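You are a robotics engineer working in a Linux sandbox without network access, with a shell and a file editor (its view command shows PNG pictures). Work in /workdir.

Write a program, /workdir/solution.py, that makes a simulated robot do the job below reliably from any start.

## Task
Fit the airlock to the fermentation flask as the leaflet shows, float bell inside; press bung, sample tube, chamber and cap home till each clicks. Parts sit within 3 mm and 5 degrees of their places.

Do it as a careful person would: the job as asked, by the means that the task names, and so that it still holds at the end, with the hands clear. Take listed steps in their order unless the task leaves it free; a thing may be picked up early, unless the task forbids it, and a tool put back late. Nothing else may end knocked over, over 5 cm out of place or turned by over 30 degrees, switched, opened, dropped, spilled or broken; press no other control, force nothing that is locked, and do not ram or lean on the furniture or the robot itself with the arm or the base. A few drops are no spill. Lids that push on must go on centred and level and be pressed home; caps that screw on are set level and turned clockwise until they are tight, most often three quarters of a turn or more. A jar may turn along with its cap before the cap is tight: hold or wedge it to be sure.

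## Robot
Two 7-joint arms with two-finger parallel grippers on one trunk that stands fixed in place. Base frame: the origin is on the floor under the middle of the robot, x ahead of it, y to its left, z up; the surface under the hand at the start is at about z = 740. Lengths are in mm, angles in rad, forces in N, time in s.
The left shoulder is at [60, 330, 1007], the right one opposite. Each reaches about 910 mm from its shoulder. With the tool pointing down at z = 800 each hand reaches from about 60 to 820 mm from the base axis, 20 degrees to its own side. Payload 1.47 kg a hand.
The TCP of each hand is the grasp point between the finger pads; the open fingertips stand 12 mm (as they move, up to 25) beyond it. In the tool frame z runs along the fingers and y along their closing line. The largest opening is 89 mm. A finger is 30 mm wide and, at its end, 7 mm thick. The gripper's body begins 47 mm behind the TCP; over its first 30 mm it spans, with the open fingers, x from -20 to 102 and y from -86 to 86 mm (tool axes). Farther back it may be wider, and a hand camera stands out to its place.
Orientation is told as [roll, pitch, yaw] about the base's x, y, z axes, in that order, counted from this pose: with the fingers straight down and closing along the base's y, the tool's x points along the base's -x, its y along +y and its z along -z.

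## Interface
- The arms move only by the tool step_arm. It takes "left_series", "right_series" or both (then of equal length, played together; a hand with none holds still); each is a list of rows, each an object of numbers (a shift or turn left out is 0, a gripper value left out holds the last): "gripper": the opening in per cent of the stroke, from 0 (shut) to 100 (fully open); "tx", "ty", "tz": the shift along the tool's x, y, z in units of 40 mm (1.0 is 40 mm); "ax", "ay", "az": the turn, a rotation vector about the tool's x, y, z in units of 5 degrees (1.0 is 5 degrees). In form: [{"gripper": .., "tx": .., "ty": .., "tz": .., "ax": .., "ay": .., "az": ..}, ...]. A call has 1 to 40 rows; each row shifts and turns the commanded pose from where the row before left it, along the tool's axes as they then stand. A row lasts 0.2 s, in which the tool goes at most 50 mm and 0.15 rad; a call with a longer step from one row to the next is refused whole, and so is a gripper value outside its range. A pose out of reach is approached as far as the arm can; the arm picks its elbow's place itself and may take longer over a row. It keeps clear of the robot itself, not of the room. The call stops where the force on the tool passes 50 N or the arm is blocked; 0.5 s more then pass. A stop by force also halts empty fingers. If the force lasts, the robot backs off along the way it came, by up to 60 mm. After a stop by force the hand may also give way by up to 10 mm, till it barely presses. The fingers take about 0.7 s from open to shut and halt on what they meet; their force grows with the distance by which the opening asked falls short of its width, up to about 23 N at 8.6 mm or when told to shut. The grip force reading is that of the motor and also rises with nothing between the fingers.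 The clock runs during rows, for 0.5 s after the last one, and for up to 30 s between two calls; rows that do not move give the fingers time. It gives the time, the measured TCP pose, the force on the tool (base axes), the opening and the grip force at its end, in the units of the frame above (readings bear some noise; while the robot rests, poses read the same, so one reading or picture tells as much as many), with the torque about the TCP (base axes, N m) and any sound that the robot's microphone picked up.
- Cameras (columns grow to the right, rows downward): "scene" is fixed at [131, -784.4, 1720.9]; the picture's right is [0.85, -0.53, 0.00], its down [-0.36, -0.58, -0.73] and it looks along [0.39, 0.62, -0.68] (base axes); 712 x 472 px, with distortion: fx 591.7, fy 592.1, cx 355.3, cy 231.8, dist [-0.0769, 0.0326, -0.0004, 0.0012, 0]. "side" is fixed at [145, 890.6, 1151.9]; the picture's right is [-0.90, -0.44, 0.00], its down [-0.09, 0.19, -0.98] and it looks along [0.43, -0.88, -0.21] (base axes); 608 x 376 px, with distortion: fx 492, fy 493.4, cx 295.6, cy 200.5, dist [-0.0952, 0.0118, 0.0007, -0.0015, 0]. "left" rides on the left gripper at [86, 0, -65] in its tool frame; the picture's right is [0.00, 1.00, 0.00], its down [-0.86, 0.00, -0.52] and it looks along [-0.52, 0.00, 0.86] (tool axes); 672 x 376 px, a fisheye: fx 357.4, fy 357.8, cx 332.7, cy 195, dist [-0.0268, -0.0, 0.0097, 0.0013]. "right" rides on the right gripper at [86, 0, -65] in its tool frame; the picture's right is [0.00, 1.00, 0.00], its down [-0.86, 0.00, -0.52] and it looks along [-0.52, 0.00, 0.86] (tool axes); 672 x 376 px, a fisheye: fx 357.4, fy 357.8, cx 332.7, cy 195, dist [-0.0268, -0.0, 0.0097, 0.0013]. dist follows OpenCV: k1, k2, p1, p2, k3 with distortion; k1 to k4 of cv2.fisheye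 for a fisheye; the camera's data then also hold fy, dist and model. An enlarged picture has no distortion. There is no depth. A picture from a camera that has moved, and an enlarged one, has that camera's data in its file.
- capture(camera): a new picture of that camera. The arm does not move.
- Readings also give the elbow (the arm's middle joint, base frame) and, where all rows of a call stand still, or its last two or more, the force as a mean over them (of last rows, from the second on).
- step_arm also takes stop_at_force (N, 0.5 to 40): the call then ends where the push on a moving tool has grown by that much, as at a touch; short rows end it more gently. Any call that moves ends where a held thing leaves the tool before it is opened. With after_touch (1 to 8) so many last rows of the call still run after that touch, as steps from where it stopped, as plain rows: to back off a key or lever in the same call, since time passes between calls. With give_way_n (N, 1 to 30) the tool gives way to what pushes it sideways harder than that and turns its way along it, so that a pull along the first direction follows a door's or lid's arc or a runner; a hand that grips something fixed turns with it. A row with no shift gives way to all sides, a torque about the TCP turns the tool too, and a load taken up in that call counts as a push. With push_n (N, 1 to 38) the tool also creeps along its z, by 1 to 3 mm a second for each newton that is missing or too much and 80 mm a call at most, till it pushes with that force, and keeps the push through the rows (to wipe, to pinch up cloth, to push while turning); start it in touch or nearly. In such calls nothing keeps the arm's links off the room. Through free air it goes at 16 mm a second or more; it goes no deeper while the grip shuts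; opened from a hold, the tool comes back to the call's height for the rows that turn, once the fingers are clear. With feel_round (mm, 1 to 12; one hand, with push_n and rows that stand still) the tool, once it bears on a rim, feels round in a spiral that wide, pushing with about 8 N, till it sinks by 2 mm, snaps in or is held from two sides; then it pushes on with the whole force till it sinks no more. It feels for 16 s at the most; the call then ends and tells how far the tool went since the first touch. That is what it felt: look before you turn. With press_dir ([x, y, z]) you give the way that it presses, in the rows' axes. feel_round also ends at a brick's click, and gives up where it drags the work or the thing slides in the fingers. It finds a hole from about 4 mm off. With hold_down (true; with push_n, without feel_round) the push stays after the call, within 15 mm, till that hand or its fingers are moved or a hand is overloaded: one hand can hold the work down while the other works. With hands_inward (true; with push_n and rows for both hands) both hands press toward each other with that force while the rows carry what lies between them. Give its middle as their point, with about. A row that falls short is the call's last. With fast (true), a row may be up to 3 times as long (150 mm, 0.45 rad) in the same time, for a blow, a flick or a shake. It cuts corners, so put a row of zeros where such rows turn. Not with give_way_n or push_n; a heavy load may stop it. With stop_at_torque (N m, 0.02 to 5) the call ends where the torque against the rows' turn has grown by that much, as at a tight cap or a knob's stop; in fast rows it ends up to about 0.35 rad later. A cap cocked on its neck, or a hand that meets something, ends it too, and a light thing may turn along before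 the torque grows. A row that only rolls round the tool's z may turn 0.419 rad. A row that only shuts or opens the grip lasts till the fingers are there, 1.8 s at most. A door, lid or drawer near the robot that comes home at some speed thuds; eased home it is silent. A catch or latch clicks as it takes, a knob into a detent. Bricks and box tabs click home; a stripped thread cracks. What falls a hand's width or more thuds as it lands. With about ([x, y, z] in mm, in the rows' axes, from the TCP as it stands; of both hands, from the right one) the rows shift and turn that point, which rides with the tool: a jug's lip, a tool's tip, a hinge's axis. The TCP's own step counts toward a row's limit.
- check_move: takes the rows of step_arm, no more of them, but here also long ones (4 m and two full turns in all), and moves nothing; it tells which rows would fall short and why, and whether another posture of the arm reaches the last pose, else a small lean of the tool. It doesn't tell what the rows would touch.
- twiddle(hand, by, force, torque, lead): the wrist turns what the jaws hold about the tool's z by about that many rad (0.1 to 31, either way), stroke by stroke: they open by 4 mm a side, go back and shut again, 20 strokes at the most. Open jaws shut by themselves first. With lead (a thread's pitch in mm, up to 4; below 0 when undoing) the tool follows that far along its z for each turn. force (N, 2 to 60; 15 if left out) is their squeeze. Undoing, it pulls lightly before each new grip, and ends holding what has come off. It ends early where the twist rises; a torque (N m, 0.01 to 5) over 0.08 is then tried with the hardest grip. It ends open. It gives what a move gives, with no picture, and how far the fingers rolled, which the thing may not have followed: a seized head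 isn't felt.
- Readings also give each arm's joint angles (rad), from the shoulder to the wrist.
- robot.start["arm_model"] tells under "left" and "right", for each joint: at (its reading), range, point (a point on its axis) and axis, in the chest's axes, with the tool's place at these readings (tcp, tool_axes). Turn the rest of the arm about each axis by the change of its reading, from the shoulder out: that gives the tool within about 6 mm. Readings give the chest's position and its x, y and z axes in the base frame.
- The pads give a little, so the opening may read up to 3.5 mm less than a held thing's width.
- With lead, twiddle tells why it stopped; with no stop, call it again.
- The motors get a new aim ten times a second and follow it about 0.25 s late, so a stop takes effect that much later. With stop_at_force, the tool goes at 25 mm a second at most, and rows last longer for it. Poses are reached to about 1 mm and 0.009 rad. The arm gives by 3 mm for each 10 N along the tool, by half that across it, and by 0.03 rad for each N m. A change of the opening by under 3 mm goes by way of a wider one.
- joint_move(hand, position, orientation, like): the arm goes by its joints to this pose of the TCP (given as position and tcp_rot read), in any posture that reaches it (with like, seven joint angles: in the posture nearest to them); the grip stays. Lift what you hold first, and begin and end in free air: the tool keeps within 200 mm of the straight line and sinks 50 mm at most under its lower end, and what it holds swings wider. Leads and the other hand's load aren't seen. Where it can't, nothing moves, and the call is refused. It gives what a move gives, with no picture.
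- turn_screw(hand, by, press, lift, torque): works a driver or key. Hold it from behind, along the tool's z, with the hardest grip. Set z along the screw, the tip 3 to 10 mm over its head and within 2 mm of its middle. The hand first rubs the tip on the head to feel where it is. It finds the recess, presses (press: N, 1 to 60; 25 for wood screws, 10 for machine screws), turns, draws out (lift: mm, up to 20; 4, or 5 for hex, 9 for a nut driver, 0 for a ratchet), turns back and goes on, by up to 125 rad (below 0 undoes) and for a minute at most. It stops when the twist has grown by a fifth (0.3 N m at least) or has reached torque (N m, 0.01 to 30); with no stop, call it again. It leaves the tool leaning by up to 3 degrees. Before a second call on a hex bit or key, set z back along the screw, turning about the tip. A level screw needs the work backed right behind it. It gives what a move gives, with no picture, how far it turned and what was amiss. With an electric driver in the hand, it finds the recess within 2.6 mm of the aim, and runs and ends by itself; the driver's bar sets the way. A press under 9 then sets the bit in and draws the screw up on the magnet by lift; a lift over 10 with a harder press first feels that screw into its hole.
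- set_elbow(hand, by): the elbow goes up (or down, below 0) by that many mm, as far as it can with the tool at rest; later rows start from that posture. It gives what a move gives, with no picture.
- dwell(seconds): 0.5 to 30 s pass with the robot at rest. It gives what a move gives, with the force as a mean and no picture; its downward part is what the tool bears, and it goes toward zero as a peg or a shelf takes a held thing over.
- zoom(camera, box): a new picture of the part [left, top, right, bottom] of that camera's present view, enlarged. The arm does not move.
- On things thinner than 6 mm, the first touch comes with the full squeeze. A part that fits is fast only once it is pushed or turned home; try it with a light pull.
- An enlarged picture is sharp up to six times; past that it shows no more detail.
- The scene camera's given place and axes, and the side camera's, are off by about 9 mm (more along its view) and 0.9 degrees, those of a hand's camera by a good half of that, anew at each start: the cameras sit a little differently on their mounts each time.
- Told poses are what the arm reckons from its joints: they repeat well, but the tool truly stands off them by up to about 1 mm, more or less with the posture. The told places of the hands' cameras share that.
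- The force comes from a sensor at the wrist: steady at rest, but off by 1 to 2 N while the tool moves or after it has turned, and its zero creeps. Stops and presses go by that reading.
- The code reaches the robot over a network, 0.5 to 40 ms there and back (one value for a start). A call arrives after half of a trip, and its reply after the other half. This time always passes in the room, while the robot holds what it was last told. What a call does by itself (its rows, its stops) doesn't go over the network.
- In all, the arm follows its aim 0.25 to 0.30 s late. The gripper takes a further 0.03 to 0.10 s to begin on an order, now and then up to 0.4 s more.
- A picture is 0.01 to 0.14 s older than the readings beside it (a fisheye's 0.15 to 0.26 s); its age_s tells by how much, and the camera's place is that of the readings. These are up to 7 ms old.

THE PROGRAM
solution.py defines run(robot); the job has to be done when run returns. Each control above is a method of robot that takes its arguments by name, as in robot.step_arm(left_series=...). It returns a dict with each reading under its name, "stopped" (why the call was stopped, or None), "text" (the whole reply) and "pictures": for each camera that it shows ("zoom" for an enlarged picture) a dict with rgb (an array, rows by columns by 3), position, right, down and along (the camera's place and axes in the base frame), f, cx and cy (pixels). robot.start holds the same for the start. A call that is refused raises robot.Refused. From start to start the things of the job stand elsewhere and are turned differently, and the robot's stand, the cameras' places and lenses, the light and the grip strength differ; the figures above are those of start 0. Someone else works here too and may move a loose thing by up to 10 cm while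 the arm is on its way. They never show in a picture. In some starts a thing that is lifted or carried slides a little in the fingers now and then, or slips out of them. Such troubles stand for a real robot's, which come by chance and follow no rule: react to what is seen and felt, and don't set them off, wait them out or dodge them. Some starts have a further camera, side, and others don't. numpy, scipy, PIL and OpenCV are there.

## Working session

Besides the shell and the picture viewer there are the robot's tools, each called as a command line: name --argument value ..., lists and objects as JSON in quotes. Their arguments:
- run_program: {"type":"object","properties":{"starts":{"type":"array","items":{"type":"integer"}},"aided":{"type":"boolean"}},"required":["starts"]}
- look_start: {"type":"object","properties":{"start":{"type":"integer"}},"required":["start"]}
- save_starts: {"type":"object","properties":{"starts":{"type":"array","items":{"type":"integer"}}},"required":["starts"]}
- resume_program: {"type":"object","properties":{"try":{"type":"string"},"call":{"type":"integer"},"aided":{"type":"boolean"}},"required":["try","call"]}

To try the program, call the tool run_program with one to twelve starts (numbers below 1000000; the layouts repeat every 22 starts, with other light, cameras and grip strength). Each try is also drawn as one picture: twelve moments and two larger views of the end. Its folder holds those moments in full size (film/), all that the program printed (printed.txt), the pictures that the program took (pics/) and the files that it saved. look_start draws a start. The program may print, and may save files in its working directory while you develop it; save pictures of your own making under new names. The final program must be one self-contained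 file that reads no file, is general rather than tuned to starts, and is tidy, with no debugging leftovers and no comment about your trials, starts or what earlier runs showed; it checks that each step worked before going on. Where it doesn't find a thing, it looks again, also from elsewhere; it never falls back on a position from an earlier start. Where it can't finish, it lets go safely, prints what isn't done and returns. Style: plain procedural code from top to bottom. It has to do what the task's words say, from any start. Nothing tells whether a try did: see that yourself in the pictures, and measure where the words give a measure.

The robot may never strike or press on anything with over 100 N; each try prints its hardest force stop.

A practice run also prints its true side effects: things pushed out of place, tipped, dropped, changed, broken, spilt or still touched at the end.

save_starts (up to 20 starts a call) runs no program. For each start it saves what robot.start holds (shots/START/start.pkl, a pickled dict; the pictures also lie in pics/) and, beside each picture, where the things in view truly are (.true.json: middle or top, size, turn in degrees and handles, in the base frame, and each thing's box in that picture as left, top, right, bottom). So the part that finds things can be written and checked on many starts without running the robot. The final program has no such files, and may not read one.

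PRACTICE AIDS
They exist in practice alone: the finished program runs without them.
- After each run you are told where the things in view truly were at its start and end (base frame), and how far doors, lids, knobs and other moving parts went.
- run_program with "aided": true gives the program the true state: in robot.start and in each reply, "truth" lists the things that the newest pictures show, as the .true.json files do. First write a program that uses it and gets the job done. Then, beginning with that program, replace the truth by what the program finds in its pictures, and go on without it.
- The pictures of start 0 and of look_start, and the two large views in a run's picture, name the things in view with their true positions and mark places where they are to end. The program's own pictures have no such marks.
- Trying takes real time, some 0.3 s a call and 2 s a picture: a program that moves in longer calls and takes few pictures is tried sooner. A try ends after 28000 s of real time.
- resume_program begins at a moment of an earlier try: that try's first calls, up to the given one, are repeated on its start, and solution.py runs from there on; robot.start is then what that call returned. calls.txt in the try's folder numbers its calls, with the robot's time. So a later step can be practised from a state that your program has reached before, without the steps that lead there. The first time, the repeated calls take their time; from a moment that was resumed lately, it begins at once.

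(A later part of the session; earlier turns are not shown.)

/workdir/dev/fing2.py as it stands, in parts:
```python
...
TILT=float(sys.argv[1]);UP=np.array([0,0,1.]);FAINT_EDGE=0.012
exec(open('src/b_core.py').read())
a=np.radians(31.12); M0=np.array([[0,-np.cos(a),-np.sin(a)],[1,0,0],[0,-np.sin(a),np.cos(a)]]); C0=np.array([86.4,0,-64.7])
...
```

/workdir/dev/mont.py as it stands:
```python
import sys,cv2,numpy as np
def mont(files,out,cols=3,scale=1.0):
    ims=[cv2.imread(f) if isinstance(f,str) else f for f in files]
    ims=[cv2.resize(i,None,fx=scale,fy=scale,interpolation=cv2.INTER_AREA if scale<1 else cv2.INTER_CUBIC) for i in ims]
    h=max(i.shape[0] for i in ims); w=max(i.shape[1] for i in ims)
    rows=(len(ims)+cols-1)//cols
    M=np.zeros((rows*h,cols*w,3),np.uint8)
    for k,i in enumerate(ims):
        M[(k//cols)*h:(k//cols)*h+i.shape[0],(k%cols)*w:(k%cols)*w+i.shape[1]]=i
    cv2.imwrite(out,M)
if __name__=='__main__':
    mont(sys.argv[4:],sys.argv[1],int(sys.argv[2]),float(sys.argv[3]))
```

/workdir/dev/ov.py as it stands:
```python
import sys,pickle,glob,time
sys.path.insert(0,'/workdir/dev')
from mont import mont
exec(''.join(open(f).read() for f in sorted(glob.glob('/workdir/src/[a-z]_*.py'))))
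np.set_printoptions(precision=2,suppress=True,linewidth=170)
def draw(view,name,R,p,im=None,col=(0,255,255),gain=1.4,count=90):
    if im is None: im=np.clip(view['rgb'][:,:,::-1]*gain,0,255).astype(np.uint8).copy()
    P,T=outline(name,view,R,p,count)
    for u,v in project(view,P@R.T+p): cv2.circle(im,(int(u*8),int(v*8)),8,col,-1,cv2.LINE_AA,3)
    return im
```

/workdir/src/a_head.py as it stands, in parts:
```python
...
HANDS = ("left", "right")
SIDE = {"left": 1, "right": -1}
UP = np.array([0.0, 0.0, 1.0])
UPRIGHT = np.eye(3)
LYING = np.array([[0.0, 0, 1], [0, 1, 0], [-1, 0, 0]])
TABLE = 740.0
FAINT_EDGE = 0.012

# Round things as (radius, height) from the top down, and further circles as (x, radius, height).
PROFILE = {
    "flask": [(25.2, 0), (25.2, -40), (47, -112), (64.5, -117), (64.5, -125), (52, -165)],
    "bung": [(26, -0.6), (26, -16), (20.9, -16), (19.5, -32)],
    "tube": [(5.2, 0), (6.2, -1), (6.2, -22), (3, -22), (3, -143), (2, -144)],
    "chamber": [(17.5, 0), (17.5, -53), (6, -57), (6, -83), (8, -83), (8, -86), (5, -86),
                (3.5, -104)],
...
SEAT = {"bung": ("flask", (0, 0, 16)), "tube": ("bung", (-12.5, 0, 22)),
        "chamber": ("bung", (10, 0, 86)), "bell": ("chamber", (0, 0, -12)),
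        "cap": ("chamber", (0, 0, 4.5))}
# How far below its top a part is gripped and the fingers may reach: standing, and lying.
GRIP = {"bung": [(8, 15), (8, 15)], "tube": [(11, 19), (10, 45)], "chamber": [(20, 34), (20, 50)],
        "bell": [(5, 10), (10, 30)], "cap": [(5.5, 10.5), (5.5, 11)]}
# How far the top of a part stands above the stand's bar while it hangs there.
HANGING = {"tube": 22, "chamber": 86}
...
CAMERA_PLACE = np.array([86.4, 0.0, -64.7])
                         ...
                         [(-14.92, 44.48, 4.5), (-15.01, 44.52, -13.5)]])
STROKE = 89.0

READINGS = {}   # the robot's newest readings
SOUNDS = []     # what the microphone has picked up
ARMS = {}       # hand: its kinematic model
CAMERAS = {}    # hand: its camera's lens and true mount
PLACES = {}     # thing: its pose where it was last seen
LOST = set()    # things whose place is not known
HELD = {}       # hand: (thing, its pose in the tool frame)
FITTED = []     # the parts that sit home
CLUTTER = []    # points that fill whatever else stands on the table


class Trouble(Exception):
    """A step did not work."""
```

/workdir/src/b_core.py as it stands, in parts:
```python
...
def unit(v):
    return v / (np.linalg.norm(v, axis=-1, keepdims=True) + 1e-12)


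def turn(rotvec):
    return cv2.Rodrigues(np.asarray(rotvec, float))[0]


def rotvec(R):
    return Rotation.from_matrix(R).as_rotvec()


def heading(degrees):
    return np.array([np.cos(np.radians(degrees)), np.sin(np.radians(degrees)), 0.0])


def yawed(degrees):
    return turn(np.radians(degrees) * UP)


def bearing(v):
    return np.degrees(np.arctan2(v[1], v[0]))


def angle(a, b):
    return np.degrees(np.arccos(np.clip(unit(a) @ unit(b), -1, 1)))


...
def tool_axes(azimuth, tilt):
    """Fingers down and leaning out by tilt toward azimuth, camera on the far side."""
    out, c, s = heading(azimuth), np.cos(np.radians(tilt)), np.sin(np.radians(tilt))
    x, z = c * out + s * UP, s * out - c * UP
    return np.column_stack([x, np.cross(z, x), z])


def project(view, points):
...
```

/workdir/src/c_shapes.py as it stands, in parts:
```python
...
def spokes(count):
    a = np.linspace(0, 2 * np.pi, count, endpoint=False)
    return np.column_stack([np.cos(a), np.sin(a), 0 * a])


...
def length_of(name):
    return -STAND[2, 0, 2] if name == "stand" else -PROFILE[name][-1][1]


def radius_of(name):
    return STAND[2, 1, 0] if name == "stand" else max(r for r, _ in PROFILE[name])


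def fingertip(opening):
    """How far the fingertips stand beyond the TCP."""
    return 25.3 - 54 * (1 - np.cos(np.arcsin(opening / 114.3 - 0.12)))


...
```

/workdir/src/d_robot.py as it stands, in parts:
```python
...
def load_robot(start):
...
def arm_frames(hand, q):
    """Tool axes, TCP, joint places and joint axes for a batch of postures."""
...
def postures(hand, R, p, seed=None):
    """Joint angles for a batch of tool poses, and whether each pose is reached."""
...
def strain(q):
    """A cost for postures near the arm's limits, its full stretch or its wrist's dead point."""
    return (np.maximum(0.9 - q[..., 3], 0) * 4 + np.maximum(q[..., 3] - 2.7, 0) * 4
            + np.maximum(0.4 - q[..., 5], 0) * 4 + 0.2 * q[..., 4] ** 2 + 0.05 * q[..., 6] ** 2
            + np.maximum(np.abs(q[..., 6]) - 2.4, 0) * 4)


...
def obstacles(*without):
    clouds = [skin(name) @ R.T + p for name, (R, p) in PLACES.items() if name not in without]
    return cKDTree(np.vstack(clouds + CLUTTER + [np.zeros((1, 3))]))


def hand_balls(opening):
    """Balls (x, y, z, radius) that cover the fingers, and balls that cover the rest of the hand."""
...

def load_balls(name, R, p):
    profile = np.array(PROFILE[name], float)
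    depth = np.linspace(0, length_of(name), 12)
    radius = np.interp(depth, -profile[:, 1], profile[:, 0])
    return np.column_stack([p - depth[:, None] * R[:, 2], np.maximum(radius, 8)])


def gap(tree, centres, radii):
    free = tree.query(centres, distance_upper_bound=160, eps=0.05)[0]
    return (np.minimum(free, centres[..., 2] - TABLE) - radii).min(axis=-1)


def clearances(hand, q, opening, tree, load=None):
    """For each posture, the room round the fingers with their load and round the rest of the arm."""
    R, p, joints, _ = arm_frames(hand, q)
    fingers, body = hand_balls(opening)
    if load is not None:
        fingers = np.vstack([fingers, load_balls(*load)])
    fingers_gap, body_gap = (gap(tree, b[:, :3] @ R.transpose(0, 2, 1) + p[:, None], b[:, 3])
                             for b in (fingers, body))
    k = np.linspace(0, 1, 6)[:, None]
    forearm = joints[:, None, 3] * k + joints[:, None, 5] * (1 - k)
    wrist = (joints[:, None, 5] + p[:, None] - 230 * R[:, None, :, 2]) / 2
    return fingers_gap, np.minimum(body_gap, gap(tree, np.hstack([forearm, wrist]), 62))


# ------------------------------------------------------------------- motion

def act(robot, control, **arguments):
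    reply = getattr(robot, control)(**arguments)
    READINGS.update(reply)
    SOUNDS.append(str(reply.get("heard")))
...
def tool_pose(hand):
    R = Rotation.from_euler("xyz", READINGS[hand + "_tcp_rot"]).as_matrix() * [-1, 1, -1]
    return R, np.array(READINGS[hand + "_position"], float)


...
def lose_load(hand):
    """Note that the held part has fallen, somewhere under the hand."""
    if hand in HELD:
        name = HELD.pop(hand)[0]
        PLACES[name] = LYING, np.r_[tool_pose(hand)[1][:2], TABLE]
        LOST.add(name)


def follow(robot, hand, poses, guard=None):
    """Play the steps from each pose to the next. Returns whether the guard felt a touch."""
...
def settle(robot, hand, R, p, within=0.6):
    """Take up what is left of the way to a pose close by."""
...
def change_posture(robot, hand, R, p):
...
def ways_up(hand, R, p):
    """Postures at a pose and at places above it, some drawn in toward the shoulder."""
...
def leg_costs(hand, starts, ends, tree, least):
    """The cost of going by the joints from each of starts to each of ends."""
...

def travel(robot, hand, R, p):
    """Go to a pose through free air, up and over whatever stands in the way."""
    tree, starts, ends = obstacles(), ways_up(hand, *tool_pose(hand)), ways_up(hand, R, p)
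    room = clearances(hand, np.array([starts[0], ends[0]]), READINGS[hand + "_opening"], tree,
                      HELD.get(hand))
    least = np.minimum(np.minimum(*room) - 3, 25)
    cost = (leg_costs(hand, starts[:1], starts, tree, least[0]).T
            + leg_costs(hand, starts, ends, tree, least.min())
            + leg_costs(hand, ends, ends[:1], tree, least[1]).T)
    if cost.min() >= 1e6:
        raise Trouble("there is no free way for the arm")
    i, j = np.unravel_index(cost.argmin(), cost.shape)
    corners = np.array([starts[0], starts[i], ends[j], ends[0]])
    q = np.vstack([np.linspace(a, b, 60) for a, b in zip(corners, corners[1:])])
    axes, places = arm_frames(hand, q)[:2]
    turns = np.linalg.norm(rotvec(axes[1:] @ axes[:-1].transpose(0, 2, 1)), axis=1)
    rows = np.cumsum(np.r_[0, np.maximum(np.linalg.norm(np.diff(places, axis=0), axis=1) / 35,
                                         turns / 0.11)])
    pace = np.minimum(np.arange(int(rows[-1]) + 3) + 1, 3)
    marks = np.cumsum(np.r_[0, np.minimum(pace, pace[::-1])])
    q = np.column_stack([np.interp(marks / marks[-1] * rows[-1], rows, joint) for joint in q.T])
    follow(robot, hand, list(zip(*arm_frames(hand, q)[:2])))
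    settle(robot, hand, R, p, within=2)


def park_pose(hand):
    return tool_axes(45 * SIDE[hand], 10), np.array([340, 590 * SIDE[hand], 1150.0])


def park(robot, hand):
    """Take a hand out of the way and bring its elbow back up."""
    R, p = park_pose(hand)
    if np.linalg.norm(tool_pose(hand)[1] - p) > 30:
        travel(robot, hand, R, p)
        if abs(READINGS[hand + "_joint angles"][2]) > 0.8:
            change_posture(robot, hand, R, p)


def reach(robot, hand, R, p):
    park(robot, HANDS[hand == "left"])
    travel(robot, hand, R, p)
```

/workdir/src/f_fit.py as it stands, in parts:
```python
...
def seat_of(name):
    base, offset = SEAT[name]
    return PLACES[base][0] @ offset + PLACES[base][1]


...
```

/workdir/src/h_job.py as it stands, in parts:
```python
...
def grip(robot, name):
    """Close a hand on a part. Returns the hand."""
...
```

View /tmp/a.png

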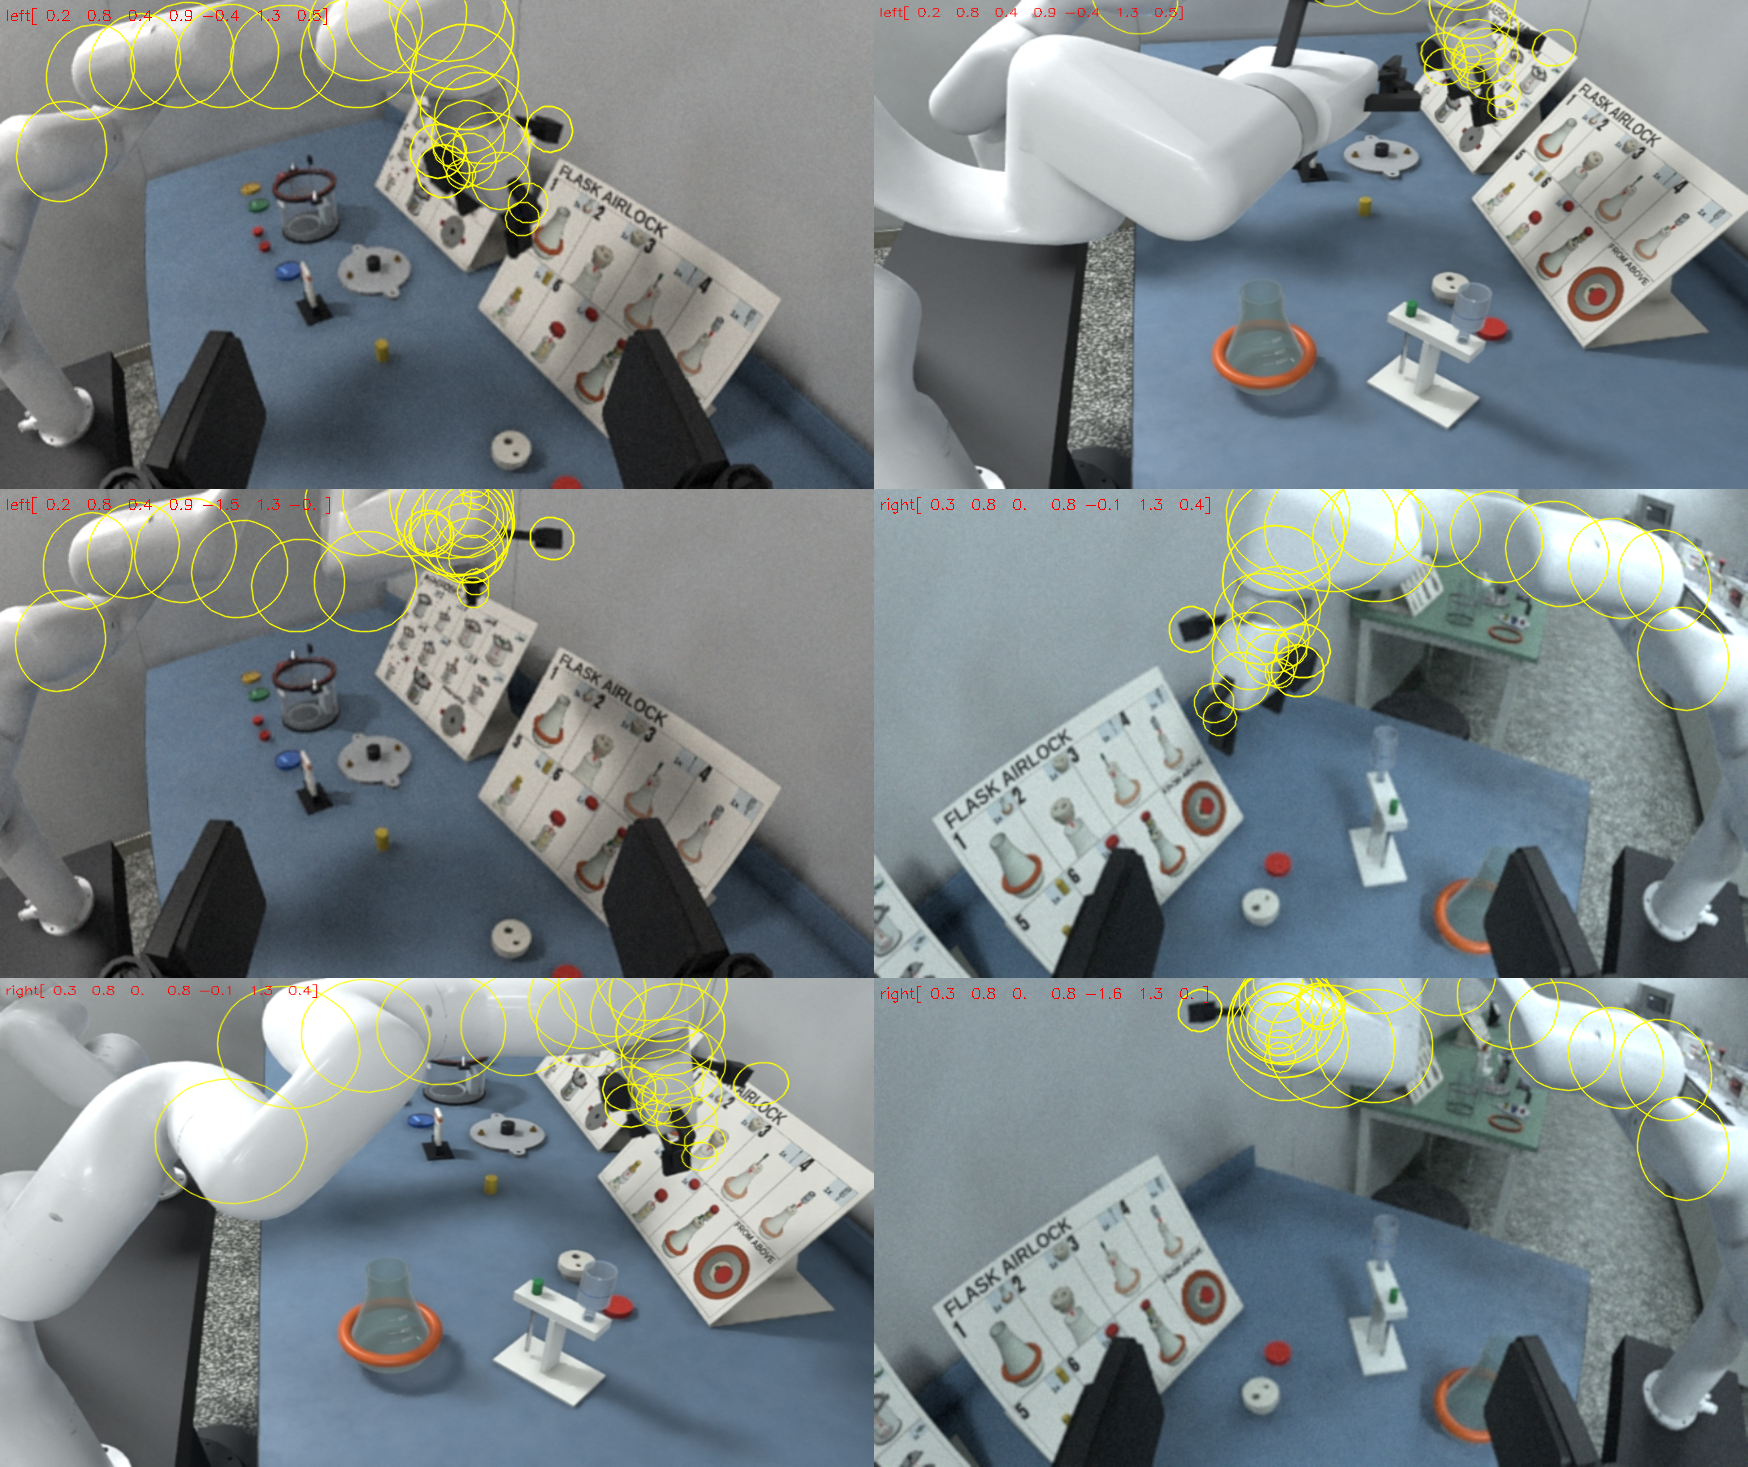

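```bash
cd /workdir && cat > /tmp/t.py <<'E'
exec(open('/workdir/dev/ov.py').read())
def balls(hand,q):
    R,p,J,X=[v[0] for v in arm_frames(hand,np.array([q]))]
    along=unit(J[5]-J[3]); f=X[4]*np.sign(X[4]@along); side=-X[5]*SIDE[hand]
    B=[(J[3]+10*side,65),(J[5]-300*f+10*side,55),(J[5]-240*f,50),(J[5]-180*f,50),(J[5]-120*f-25*side,48),(J[5]-60*f-45*side,42),(J[5]-40*side,48),(J[5]+40*side,52)]
    top=p-R[:,2]*247
    B+=[((J[5]+top)/2+45*side,52),(top+30*side,52),(top+35*R[:,2]+10*side,52)]
    b=np.vstack(hand_balls(89)); B+=[(R@x[:3]+p,x[3]) for x in b if x[3]>45]
    return B
ims=[]
def add(v,hq):
    if 'eye' not in v:
        v=dict(rgb=v['rgb'],eye=np.array(v['position']),axes=np.array([v['right'],v['down'],v['along']]).T,focal=np.array([v['f'],v['f']]),centre=np.array([v['cx'],v['cy']]),dist=None)
    im=cv2.resize(np.clip(v['rgb'][:,:,::-1]*1.1,0,255).astype(np.uint8),(0,0),fx=1.3,fy=1.3)
    for hand,q in hq:
      for c,r in balls(hand,q):
        d=unit(c-v['eye']); a=unit(np.cross(d,UP)); b=np.cross(d,a); s=spokes(40)
        if (c-v['eye'])@v['axes'][:,2]<150: continue
        uv=project(v,c+r*(s[:,:1]*a+s[:,1:2]*b))*1.3
        cv2.polylines(im,[np.int32(uv)],True,(0,0,255),1,cv2.LINE_AA)
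    ims.append(cv2.resize(im,(800,500)))
for k,c in ((0,'scene'),(28,'scene'),(26,'scene'),(39,'scene')):
    s=pickle.load(open(f'/workdir/shots/{k}/start.pkl','rb')); load_robot(s)
    add(s['pictures'][c],[(h,s[h+'_joint angles']) for h in HANDS])
A,out=pickle.load(open('/workdir/runs/019_start2/arm.pkl','rb')); ARMS.update(A)
for i in (0,3): add(out[i][2],[out[i][:2]])
cv2.imwrite('/tmp/a.png',np.vstack([np.hstack(ims[i:i+2]) for i in range(0,len(ims),2)]))
E
python3 /tmp/t.py
```

```text
(no output)
```

View /tmp/a.png

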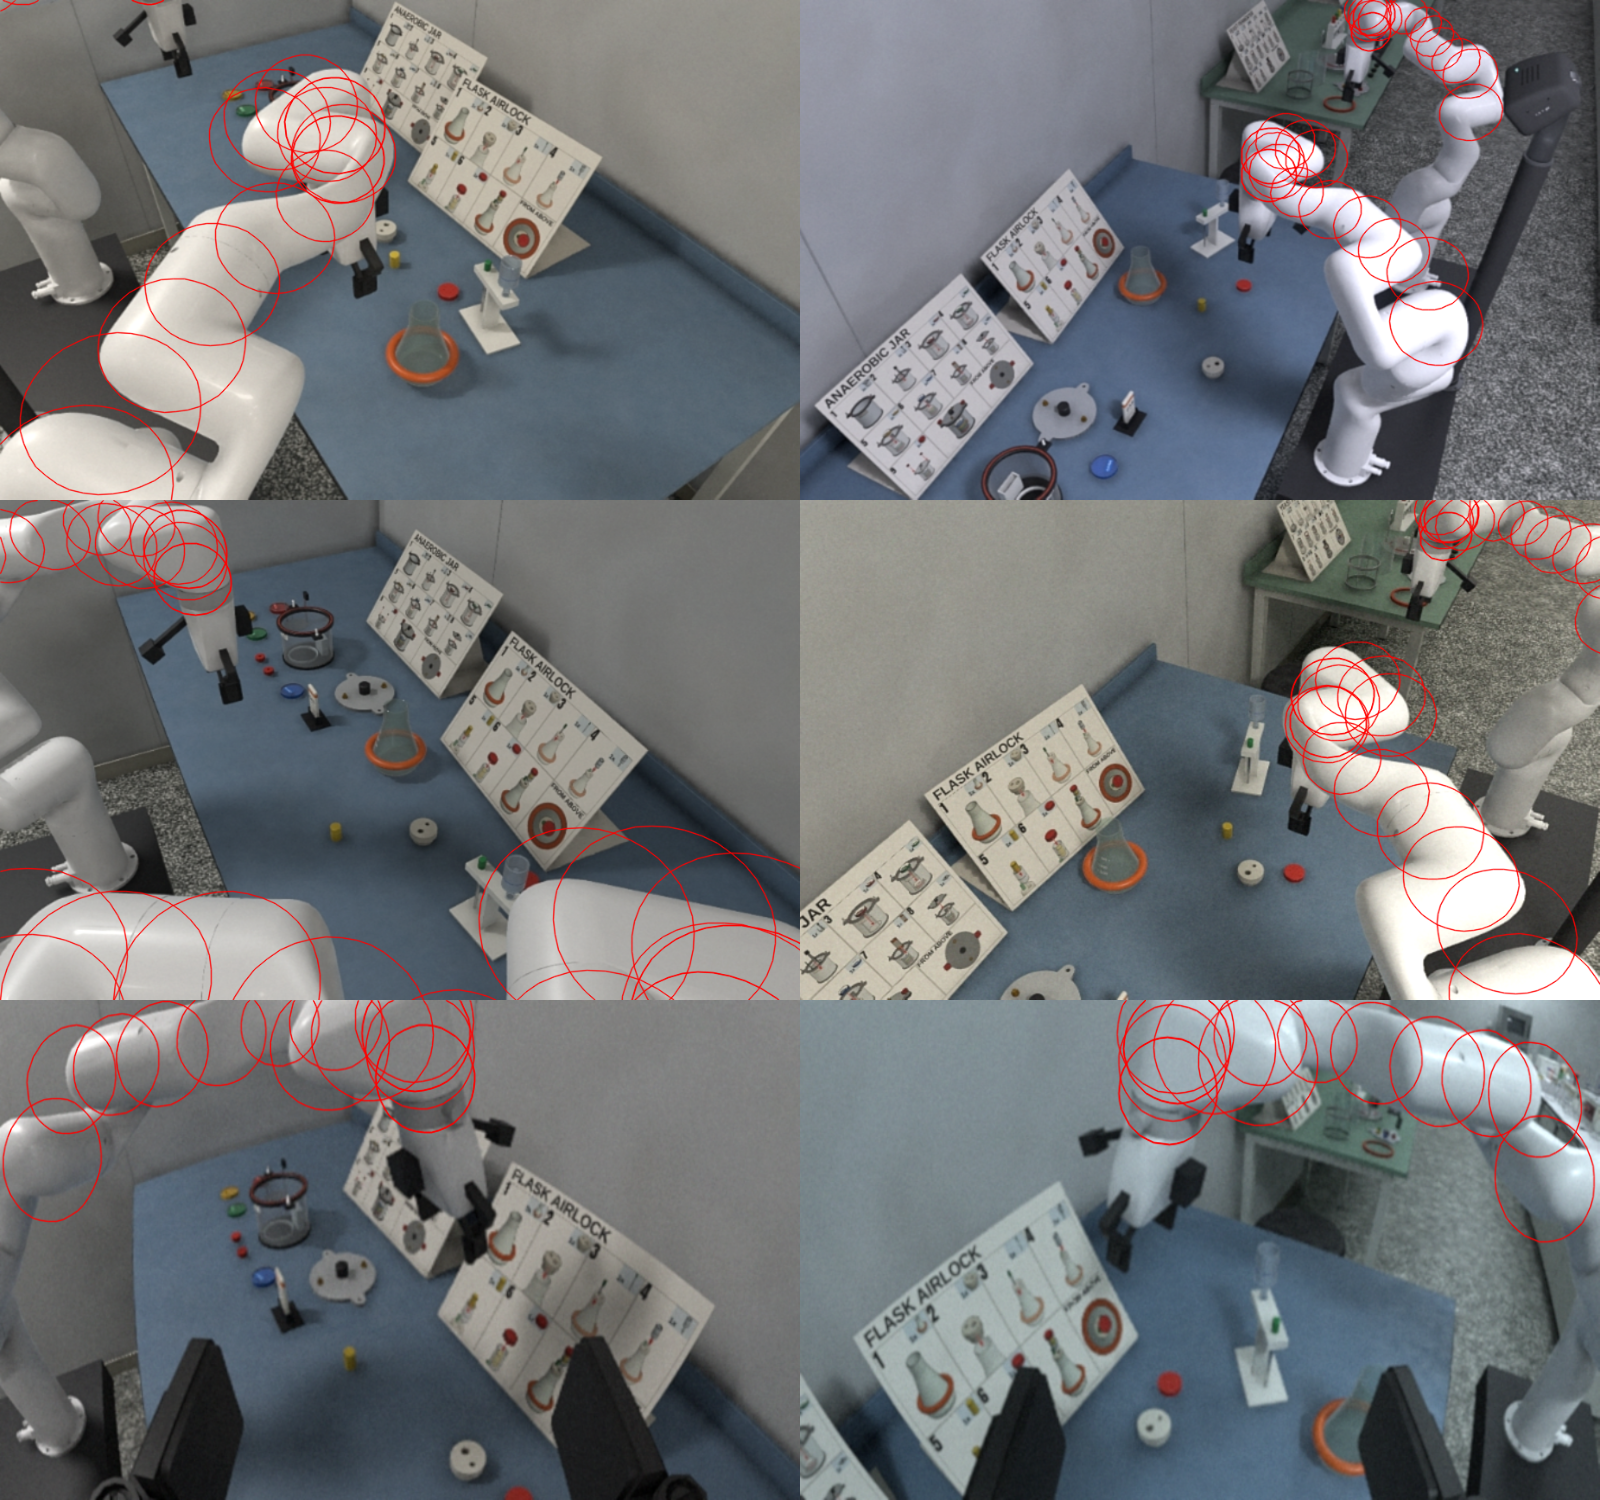

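```bash
cd /workdir && cp -r src dev/src_v1 && python3 - <<'E'
import re
def sub(f,a,b):
    s=open(f).read(); assert s.count(a)==1,(f,a,s.count(a)); open(f,'w').write(s.replace(a,b))
def between(f,a,b,new):
    s=open(f).read(); i=s.index(a); j=s.index(b,i); open(f,'w').write(s[:i]+new+s[j:])
A,B,C,D='src/a_head.py','src/b_core.py','src/c_shapes.py','src/d_robot.py'
sub(A,"LYING = np.array([[0.0, 0, 1], [0, 1, 0], [-1, 0, 0]])\n","")
between(A,"# How far below its top a part is gripped","# How far the top of a part stands",'''# How far below its top a part may be gripped, and how far the fingers may reach at its seat.
GRIP = {"bung": (8, 12), "tube": (11,), "chamber": (20, 7, 45), "bell": (5, 17, 29),
        "cap": (5.5, 9)}
FINGER_ROOM = {"bung": 15, "tube": 19, "bell": 10}
# The tilts at which a part can rest on the table, in degrees from upright.
RESTS = {"bung": (0, 68, 90, 180), "tube": (88.5,), "chamber": (90, 75, 180),
         "bell": (0, 90, 180), "cap": (0, 90, 180)}
''')
sub(A,"FAINT_EDGE = 0.012\n","FAINT_EDGE = 0.012\nIMPOSSIBLE = 1e3\n")
sub(A,"CLUTTER = []    # points that fill whatever else stands on the table\n","CLUTTER = []    # points that fill whatever else stands on the table\nSHUNNED = []    # tool axes with which a step went wrong\n")
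sub(B,"def bearing(v):",'''def tilted(degrees):
    return turn([0, np.radians(degrees), 0])


def bearing(v):''')
sub(C,"def fingertip(opening):",'''def width_at(name, depth):
    radii, heights = np.transpose(PROFILE[name])
    return 2 * np.interp(depth, -heights, radii)


def rest_height(name, tilt):
    """The height of the middle of a thing's top when it touches the table at this tilt."""
    radii, heights = np.transpose(PROFILE[name])
    return TABLE + (radii * np.sin(np.radians(tilt)) - heights * np.cos(np.radians(tilt))).max()


def fingertip(opening):''')
between(D,"def load_balls(","# ------------------------------------------------------------------- motion",'''def load_balls(name, R, p):
    depth = np.linspace(0, length_of(name), 12)
    return np.column_stack([p - depth[:, None] * R[:, 2], np.maximum(width_at(name, depth) / 2, 8)])


def gap(tree, centres, radii, floor=TABLE):
    free = tree.query(centres, distance_upper_bound=160, eps=0.05)[0]
    return (np.minimum(free, centres[..., 2] - floor) - radii).min(axis=-1)


def hand_gaps(R, p, opening, tree, load=None):
    """For each tool pose, the room round the fingers with their load and round the hand."""
    fingers, body = hand_balls(opening)
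    if load is not None:
        fingers = np.vstack([fingers, load_balls(*load)])
    return [gap(tree, balls[:, :3] @ R.transpose(0, 2, 1) + p[:, None], balls[:, 3], floor)
            for balls, floor in ((fingers, TABLE), (body, TABLE - 13))]


def clearances(hand, q, opening, tree, load=None):
    """For each posture, the room round the fingers with their load and round the rest of the arm."""
    R, p, joints, axes = arm_frames(hand, q)
    fingers, body = hand_gaps(R, p, opening, tree, load)
    wrist = joints[:, 5]
    back = axes[:, 4] * np.sign((axes[:, 4] * (joints[:, 3] - wrist)).sum(axis=1, keepdims=True))
    ways = np.stack([back, SIDE[hand] * axes[:, 5], p - 247 * R[:, :, 2] - wrist], axis=1)
    arm = gap(tree, wrist[:, None] + ARM_BALLS[:, :3] @ ways, ARM_BALLS[:, 3] + 10)
    return fingers, np.minimum(body, arm)


''')
sub(A,"STROKE = 89.0\n",'''STROKE = 89.0
# Balls that cover the forearm and the wrist. From the wrist's joint: mm toward the elbow,
# mm outward, share of the way to the hand, and the radius.
ARM_BALLS = np.array([(300, -10, 0, 55), (260, 65, 0, 48), (240, 0, 0, 50), (180, 0, 0, 50),
                      (150, 10, 0, 50), (120, 25, 0, 48), (90, 35, 0, 48), (60, 45, 0, 48),
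                      (30, 45, 0, 48), (0, 42, 0, 48), (0, 0, 0, 48), (0, -42, 0, 52),
                      (0, -45, 0.5, 52), (0, -30, 1, 55)])
''')
sub(D,"PLACES[name] = LYING, np.r_","PLACES[name] = tilted(90), np.r_")
between(D,"def travel(","def park_pose",'''def sweep(robot, hand, corners):
    """Take the tool along the way that it goes when the joints turn from posture to posture."""
    q = np.vstack([np.linspace(a, b, 60) for a, b in zip(corners, corners[1:])])
    axes, places = arm_frames(hand, q)[:2]
    turns = np.linalg.norm(rotvec(axes[1:] @ axes[:-1].transpose(0, 2, 1)), axis=1)
    rows = np.cumsum(np.r_[0, np.maximum(np.linalg.norm(np.diff(places, axis=0), axis=1) / 35,
                                         turns / 0.11)])
    pace = np.minimum(np.arange(int(rows[-1]) + 3) + 1, 3)
    marks = np.cumsum(np.r_[0, np.minimum(pace, pace[::-1])])
    q = np.column_stack([np.interp(marks / marks[-1] * rows[-1], rows, joint) for joint in q.T])
    follow(robot, hand, list(zip(*arm_frames(hand, q)[:2])))


def travel(robot, hand, R, p):
    """Go to a pose through free air, up and over whatever stands in the way."""
    tree, starts, ends = obstacles(), ways_up(hand, *tool_pose(hand)), ways_up(hand, R, p)
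    room = clearances(hand, np.array([starts[0], ends[0]]), READINGS[hand + "_opening"], tree,
                      HELD.get(hand))
    least = np.minimum(np.minimum(*room) - 3, 25)
    cost = (leg_costs(hand, starts[:1], starts, tree, least[0]).T
            + leg_costs(hand, starts, ends, tree, least.min())
            + leg_costs(hand, ends, ends[:1], tree, least[1]).T)
    if cost.min() >= 1e6:
        raise Trouble("there is no free way for the arm")
    i, j = np.unravel_index(cost.argmin(), cost.shape)
    sweep(robot, hand, [starts[0], starts[i], ends[j]])
    if abs(READINGS[hand + "_joint angles"][2] - ends[j][2]) > 0.2:
        change_posture(robot, hand, *(part[0] for part in arm_frames(hand, ends[j:j + 1])[:2]))
    if j > 0:
        sweep(robot, hand, [ends[j], ends[0]])
    settle(robot, hand, R, p, within=2)


''')
between(D,"def park(robot","def reach",'''def park(robot, hand):
    if np.linalg.norm(tool_pose(hand)[1] - park_pose(hand)[1]) > 30:
        travel(robot, hand, *park_pose(hand))


''')
E
cat > src/g_plan.py <<'E'


# ----------------------------------------------------------------- planning

def pose_costs(hand, R, p, offsets, opening, tree, load=None):
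    """For a batch of tool poses, the cost of being at each and at these offsets from it."""
    cost = np.zeros(len(p))
    for shunned in SHUNNED:
        cost += 2 * np.exp(-(rotvec(R @ shunned.T) ** 2).sum(axis=1) / 0.2)
    for offset in offsets:
        k = cost < IMPOSSIBLE
        if k.any():
            q, reached = postures(hand, R[k], (p + offset)[k])
            fingers, body = clearances(hand, q, opening, tree, load)
            crowding = (np.maximum(50 - body, 0) / 20) ** 2 + (np.maximum(20 - fingers, 0) / 15) ** 2
            cost[k] += ((strain(q) + crowding) / len(offsets)
                        + IMPOSSIBLE * (~reached | (fingers < 0) | (body < 6)))
    return cost


def overlook(robot, point, height, azimuth=0, hands=HANDS):
    """Bring a hand's camera to about this height over a point. Returns the hand."""
    options, tree = [], obstacles()
    for lean in (0, 15, 30, 45):
        for turned in (0, -40, 40):
            R = tool_axes(azimuth + turned, 31 + lean)
            eye = point + height * (UP - np.tan(np.radians(lean)) * heading(azimuth + turned))
            options.append((R, eye - R @ CAMERA_PLACE, lean / 10 + abs(turned) / 30))
    R, p, bias = map(np.array, zip(*options))
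    costs = np.array([bias + pose_costs(hand, R, p, [0], STROKE, tree, HELD.get(hand))
                      + np.linalg.norm(tool_pose(hand)[1] - point) / 500 for hand in hands])
    h, k = np.unravel_index(costs.argmin(), costs.shape)
    if costs[h, k] >= IMPOSSIBLE:
        raise Trouble("a place cannot be looked at")
    reach(robot, hands[h], R[k], p[k])
    return hands[h]


def in_hand(name, tool, tcp, R, p):
    return name, tool.T @ R, (p - tcp) @ tool


def lean_of(load):
    """The angle between the fingers and the held part's axis, toward the camera's side."""
    axis = load[1][:, 2]
    return np.degrees(np.arctan2(axis[0], -axis[2]))


def finger_reach(load):
    """How far below the held part's top the fingers reach."""
    name, R, p = load
    tip = fingertip(2 * radius_of(name))
    return max((p - [x, 0, z]) @ R[:, 2] for x in (-15, 15) for z in (tip, tip - 40))


def release_top(load):
    """Where the top of a held part is once it is as far into its seat as the fingers allow."""
    name = load[0]
    short = finger_reach(load) + 1.5 - SEAT[name][1][2] if name in ("tube", "bell") else 0
    return seat_of(name) + max(short, 0) * UP


def entry_top(name):
    """Where the top of a part is when its lower end meets what it goes into."""
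    return seat_of(name) + (length_of(name) - SEAT[name][1][2]) * UP


def stand_off(load, tools):
    """The shift from a part's entry to where the camera sees past it onto its seat."""
    backward = unit(np.cross(UP, tools[..., 1]))
    return 40 * UP - backward * (35 + 1.3 * max(lean_of(load), 8))


def placing_on_flask(hand, load, tree):
    """The cost and the tool axes of the best way to bring a held part into its seat."""
    name, lean, top = load[0], lean_of(load), release_top(load)
    overreach = finger_reach(load) - FINGER_ROOM.get(name, np.inf)
    if not -15 < lean < 75 or (overreach > 2 and name != "tube"):
        return IMPOSSIBLE, None
    tools = np.array([tool_axes(azimuth, lean) for azimuth in range(0, 360, 15)])
    rise = entry_top(name) - top
    costs = pose_costs(hand, tools, top - tools @ load[2], [0, rise + stand_off(load, tools)],
                       2 * radius_of(name) + 10, tree)
    return costs.min() + (lean / 30) ** 2, tools[costs.argmin()]


def placing_on_table(hand, load, tree):
    """The cost, tool axes and TCP of the best way to set a held part down for a better grip.

    The nearer to upright it then rests the better, and its top may not point at the robot.
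    """
    name, R, p = load
    spots = np.mgrid[430:700:30, -300:301:30, TABLE:TABLE + 1].reshape(3, -1).T
    merit = (np.minimum(tree.query(spots + 20 * UP)[0], 170)
             - 0.2 * np.linalg.norm(spots[:, :2] - [540, 40 * SIDE[hand]], axis=1))
    spot, middle = spots[merit.argmax()], p - R[:, 2] * length_of(name) / 2
    for rank, tilt in enumerate(RESTS[name] + (50,)):
        tools = np.array([tool_axes(azimuth, lean_of(load) - sign * tilt)
                          for azimuth in range(0, 360, 15) for sign in (1, -1)])
        tools = tools[(tools @ R[:, 2])[:, 0] > -0.1]
        tcps = spot - tools @ middle
        tcps[:, 2] = rest_height(name, tilt) + 2 - tools[:, 2] @ p
        costs = pose_costs(hand, tools, tcps, [0, 50 * UP], 2 * radius_of(name) + 10, tree)
        if costs.min() < IMPOSSIBLE:
            return costs.min() + 50 * (rank + 1), tools[costs.argmin()], tcps[costs.argmin()]
    return IMPOSSIBLE, None, None


def pad_point(limits):
    """Where on the pads to take a part's axis, as (x, distance from the fingertips, margin).

    Each limit is a direction in the tool frame and how far the fingers may reach that way.
    """
    x, back = np.mgrid[-12:12.1:0.5, 0:20.1:0.5].reshape(2, -1)
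    margin = np.minimum(back, 0.8 * (15 - np.abs(x)))
    for way, most in limits:
        corner = 15 * abs(way[0]) - x * way[0] + np.maximum(back * way[2], (back - 40) * way[2])
        margin[corner > most] = -1
    k = (margin + 0.02 * back - 0.02 * np.abs(x)).argmax()
    return x[k], back[k], margin[k]


def grasps(name, lean, depth):
    """Tool axes, TCPs and pad margins of the grips round a part at this lean and depth."""
    (R, p), width, found = PLACES[name], width_at(name, depth), []
    frame, middle = yawed(bearing(R[:, 2])) @ tilted(angle(R[:, 2], UP)), p - depth * R[:, 2]
    for spin in range(0, 360, 10):
        tool = frame @ tool_axes(spin, lean)
        if tool[2, 2] < -0.3 and abs(tool[2, 1]) < 0.4:
            limits = [(-tool[2], middle[2] - TABLE - 2 - abs(tool[2, 1]) * (width / 2 + 13)),
                      (-R[:, 2] @ tool, FINGER_ROOM.get(name, np.inf) - depth)]
            x, back, margin = pad_point(limits)
            if margin < 2.5:
                x, back, margin = pad_point(limits[:1])
            if margin >= 2.5:
                found.append((tool, middle - tool @ [x, 0, fingertip(width) - back], margin))
    return [np.array(column) for column in zip(*found)]


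def lift_of(name, R, p):
    """How far a part has to rise to come free."""
    return length_of(name) - HANGING[name] + 25 if name in HANGING and R[2, 2] > 0.9 else 50


def plan_grasp(name):
    """The hand, tool axes, TCP and opening of the grip that gets a part farthest on its way."""
    (R, p), tree, options = PLACES[name], obstacles(name), []
    for rank, depth in enumerate(GRIP[name]):
        for lean in range(-180, 180, 10):
            found = grasps(name, lean, depth)
            for spare in (18, 9) if found else ():
                tools, tcps, margins = found
                opening = width_at(name, depth) + spare
                fingers, body = hand_gaps(tools, tcps, opening, tree)
                k = (fingers > 0) & (body > 6)
                bias = 2 * rank + 30 / spare + np.maximum(4 - margins, 0) + 8 * abs(tools[:, 2, 1])
                options += [(bias[k].min() + min((lean / 30) ** 2, 7), hand, opening, tools[k],
                             tcps[k], bias[k]) for hand in HANDS if k.any()]
    best = (IMPOSSIBLE,)
    for least, hand, opening, tools, tcps, bias in sorted(options, key=lambda option: option[0]):
        if least > best[0]:
            break
        way = [0, -25 * tools[:, :, 2], -80 * tools[:, :, 2], lift_of(name, R, p) * UP]
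        costs = bias + pose_costs(hand, tools, tcps, way, opening, tree)
        k = costs.argmin()
        if costs[k] < best[0]:
            load = in_hand(name, tools[k], tcps[k], R, p)
            onward = placing_on_flask(hand, load, tree)[0]
            if onward >= IMPOSSIBLE and best[0] > 50:
                onward = placing_on_table(hand, load, tree)[0]
            if costs[k] + onward < best[0]:
                best = costs[k] + onward, hand, tools[k], tcps[k], opening
    if best[0] >= IMPOSSIBLE:
        raise Trouble(f"no hand can take the {name}")
    return best[1:]
E
cat > /tmp/t.py <<'E'
exec(open('/workdir/dev/ov.py').read())
def load(f):
    t,A,C,P,L,H,F,CL=pickle.load(open(f,'rb'))
    ARMS.update(A);CAMERAS.update(C);PLACES.clear();PLACES.update(P);FITTED[:]=F;CLUTTER[:]=CL
load(sorted(glob.glob('/workdir/runs/015_start8/state*.pkl'))[0]) if 0 else None
load_robot(pickle.load(open('/workdir/shots/3/start.pkl','rb')))
for q,top in (([0.098,1.136,0.407,0.993,-0.737,0.836,0.929],[631,268,1007]),([0.45,1.06,0.2,1.03,-0.3,0.93,1.0],[592,127,1007])):
    PLACES['chamber']=UPRIGHT,np.array(top,float); print(clearances('left',np.array([q]),60,obstacles()))
fs=sorted(glob.glob('/workdir/runs/015_start8/state*.pkl'))
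def show(name):
    t0=time.time()
    try: hand,tool,tcp,op=plan_grasp(name)
    except Trouble as e: print(e,time.time()-t0); return
    l=in_hand(name,tool,tcp,*PLACES[name]); tree=obstacles(name)
    f=placing_on_flask(hand,l,tree); T=placing_on_table(hand,l,tree)
    print(name,'tilt',round(angle(PLACES[name][0][:,2],UP)),hand,'az',round(bearing(np.cross(UP,tool[:,1]))),'t',round(np.degrees(np.arcsin(tool[2,0]))),'lean',round(lean_of(l)),'op',op,'reach',round(finger_reach(l),1),'p',l[2],'flask',round(f[0],1),'table',round(T[0],1),T[2],'cpu',round(time.time()-t0,1))
for f in fs:
    load(f); name=list(SEAT)[len(FITTED)]
    show(name)
    for tilt in RESTS[name]:
        for yaw in (30,170) if 0<tilt<180 else (0,):
            PLACES[name]=yawed(yaw)@tilted(tilt),np.array([470,-30,rest_height(name,tilt)]); show(name)
E
python3 /tmp/t.py
```

```text
(array([10.01]), array([-13.98]))
(array([8.98]), array([-7.27]))
bung tilt 0 left az -2 t 0 lean 0 op 70.0 reach 14.5 p [-0.    0.    7.68] flask 0.5 table 50.0 [430.   -60.   781.68] cpu 1.6
bung tilt 0 left az -50 t 0 lean 0 op 70.0 reach 14.5 p [-0.    0.    7.68] flask 0.5 table 50.0 [430.   -60.   781.68] cpu 3.0
bung tilt 68 right az 30 t -18 lean 50 op 70.0 reach 14.8 p [-3.37 -0.   13.04] flask 3.6 table 50.9 [424.47 -54.47 784.96] cpu 2.3
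bung tilt 68 right az 170 t -38 lean 30 op 70.0 reach 14.9 p [-5.   -0.   10.75] flask 1.4 table 50.3 [429.48 -59.09 785.81] cpu 1.8
bung tilt 90 right az 30 t -20 lean 70 op 70.0 reach 14.9 p [-1.98  0.   14.44] flask 6.8 table 52.7 [426.66 -47.54 780.8 ] cpu 4.4
bung tilt 90 right az 170 t -40 lean 50 op 70.0 reach 14.8 p [-3.37 -0.   13.04] flask 3.6 table 50.9 [424.47 -54.47 784.96] cpu 2.8
bung tilt 180 left az 60 t 60 lean -120 op 70.0 reach 48.8 p [-17.93  -0.    22.68] flask 1000.0 table 150.1 [430.   -70.87 778.68] cpu 28.2
tube tilt 0 left az -65 t 20 lean 20 op 30.4 reach 18.9 p [-3.24  0.    9.46] flask 1.2 table 100.1 [490.55 -43.77 842.79] cpu 2.0
tube tilt 89 left az 30 t -19 lean 70 op 30.4 reach 35.5 p [20.34 -0.   18.53] flask 7.1 table 50.5 [ 445.16 -116.57  772.8 ] cpu 1.7
tube tilt 89 right az 170 t -39 lean 50 op 30.4 reach 32.5 p [19.43  0.   15.73] flask 3.7 table 51.5 [494.29 -42.77 773.17] cpu 1.3
chamber tilt 0 right az 27 t 10 lean 10 op 53.0 reach 42.3 p [  3.47   0.   -15.34] flask 0.1 table 200.1 [430.   -32.69 802.01] cpu 3.1
chamber tilt 90 right az 30 t -20 lean 70 op 53.0 reach 37.9 p [18.79  0.    6.52] flask 5.9 table 50.5 [465.32 -50.54 772.05] cpu 3.0
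chamber tilt 90 right az 170 t -40 lean 50 op 53.0 reach 40.2 p [18.32  0.    1.5 ] flask 3.1 table 51.7 [467.6  -49.92 772.43] cpu 2.3
chamber tilt 75 right az 30 t -25 lean 50 op 53.0 reach 43.4 p [15.32 -0.   -7.  ] flask 3.1 table 100.5 [462.25 -51.36 772.75] cpu 1.9
chamber tilt 75 right az 170 t -35 lean 40 op 53.0 reach 43.4 p [12.86  0.   -8.97] flask 1.9 table 101.0 [438.94 -26.62 772.65] cpu 1.8
chamber tilt 180 left az 60 t 60 lean -120 op 53.0 reach 48.1 p [-18.32  -0.    22.86] flask 1000.0 table 50.9 [430.   -35.29 770.13] cpu 35.1
bell tilt 0 left az -27 t 10 lean 10 op 39.0 reach 10.0 p [-8.13  0.   16.27] flask 1.0 table 50.0 [433.67 -63.67 794.43] cpu 2.4
bell tilt 0 left az -50 t 0 lean 0 op 39.0 reach 9.5 p [-0.    0.   15.69] flask 1.0 table 50.0 [430.   -60.   792.69] cpu 3.5
bell tilt 90 left az 30 t -20 lean 70 op 39.0 reach 27.7 p [11.7   0.   17.48] flask 1000.0 table 53.0 [419.79 -77.69 771.99] cpu 27.2
bell tilt 90 right az -10 t 50 lean -40 op 39.0 reach 23.9 p [-11.71  -0.    16.36] flask 1000.0 table 50.7 [435.04 -41.17 782.  ] cpu 27.5
bell tilt 180 left az -50 t 0 lean -180 op 39.0 reach 42.5 p [-0.    0.   27.69] flask 1000.0 table 150.5 [430.   -60.   769.69] cpu 27.0
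cap tilt 0 right az 103 t 10 lean 10 op 60.0 reach 10.8 p [-6.04 -0.   14.2 ] flask 1.0 table 50.6 [433.37 -60.9  770.04] cpu 1.5
cap tilt 0 left az -50 t 0 lean 0 op 60.0 reach 10.5 p [-0.    0.   13.12] flask 0.6 table 50.5 [430.   -60.   768.12] cpu 2.2
cap tilt 90 right az 30 t -20 lean 70 op 60.0 reach 24.6 p [ 5.17 -0.    7.24] flask 7.4 table 100.4 [433.98 -58.93 771.57] cpu 5.4
cap tilt 90 right az 170 t -40 lean 50 op 60.0 reach 24.7 p [4.21 0.   8.09] flask 4.3 table 101.7 [438.47 -60.   771.9 ] cpu 3.5
cap tilt 180 left az 60 t 60 lean -120 op 60.0 reach 48.2 p [-17.79  -0.    23.12] flask 1000.0 table 100.4 [430.   -80.47 774.13] cpu 14.5
```

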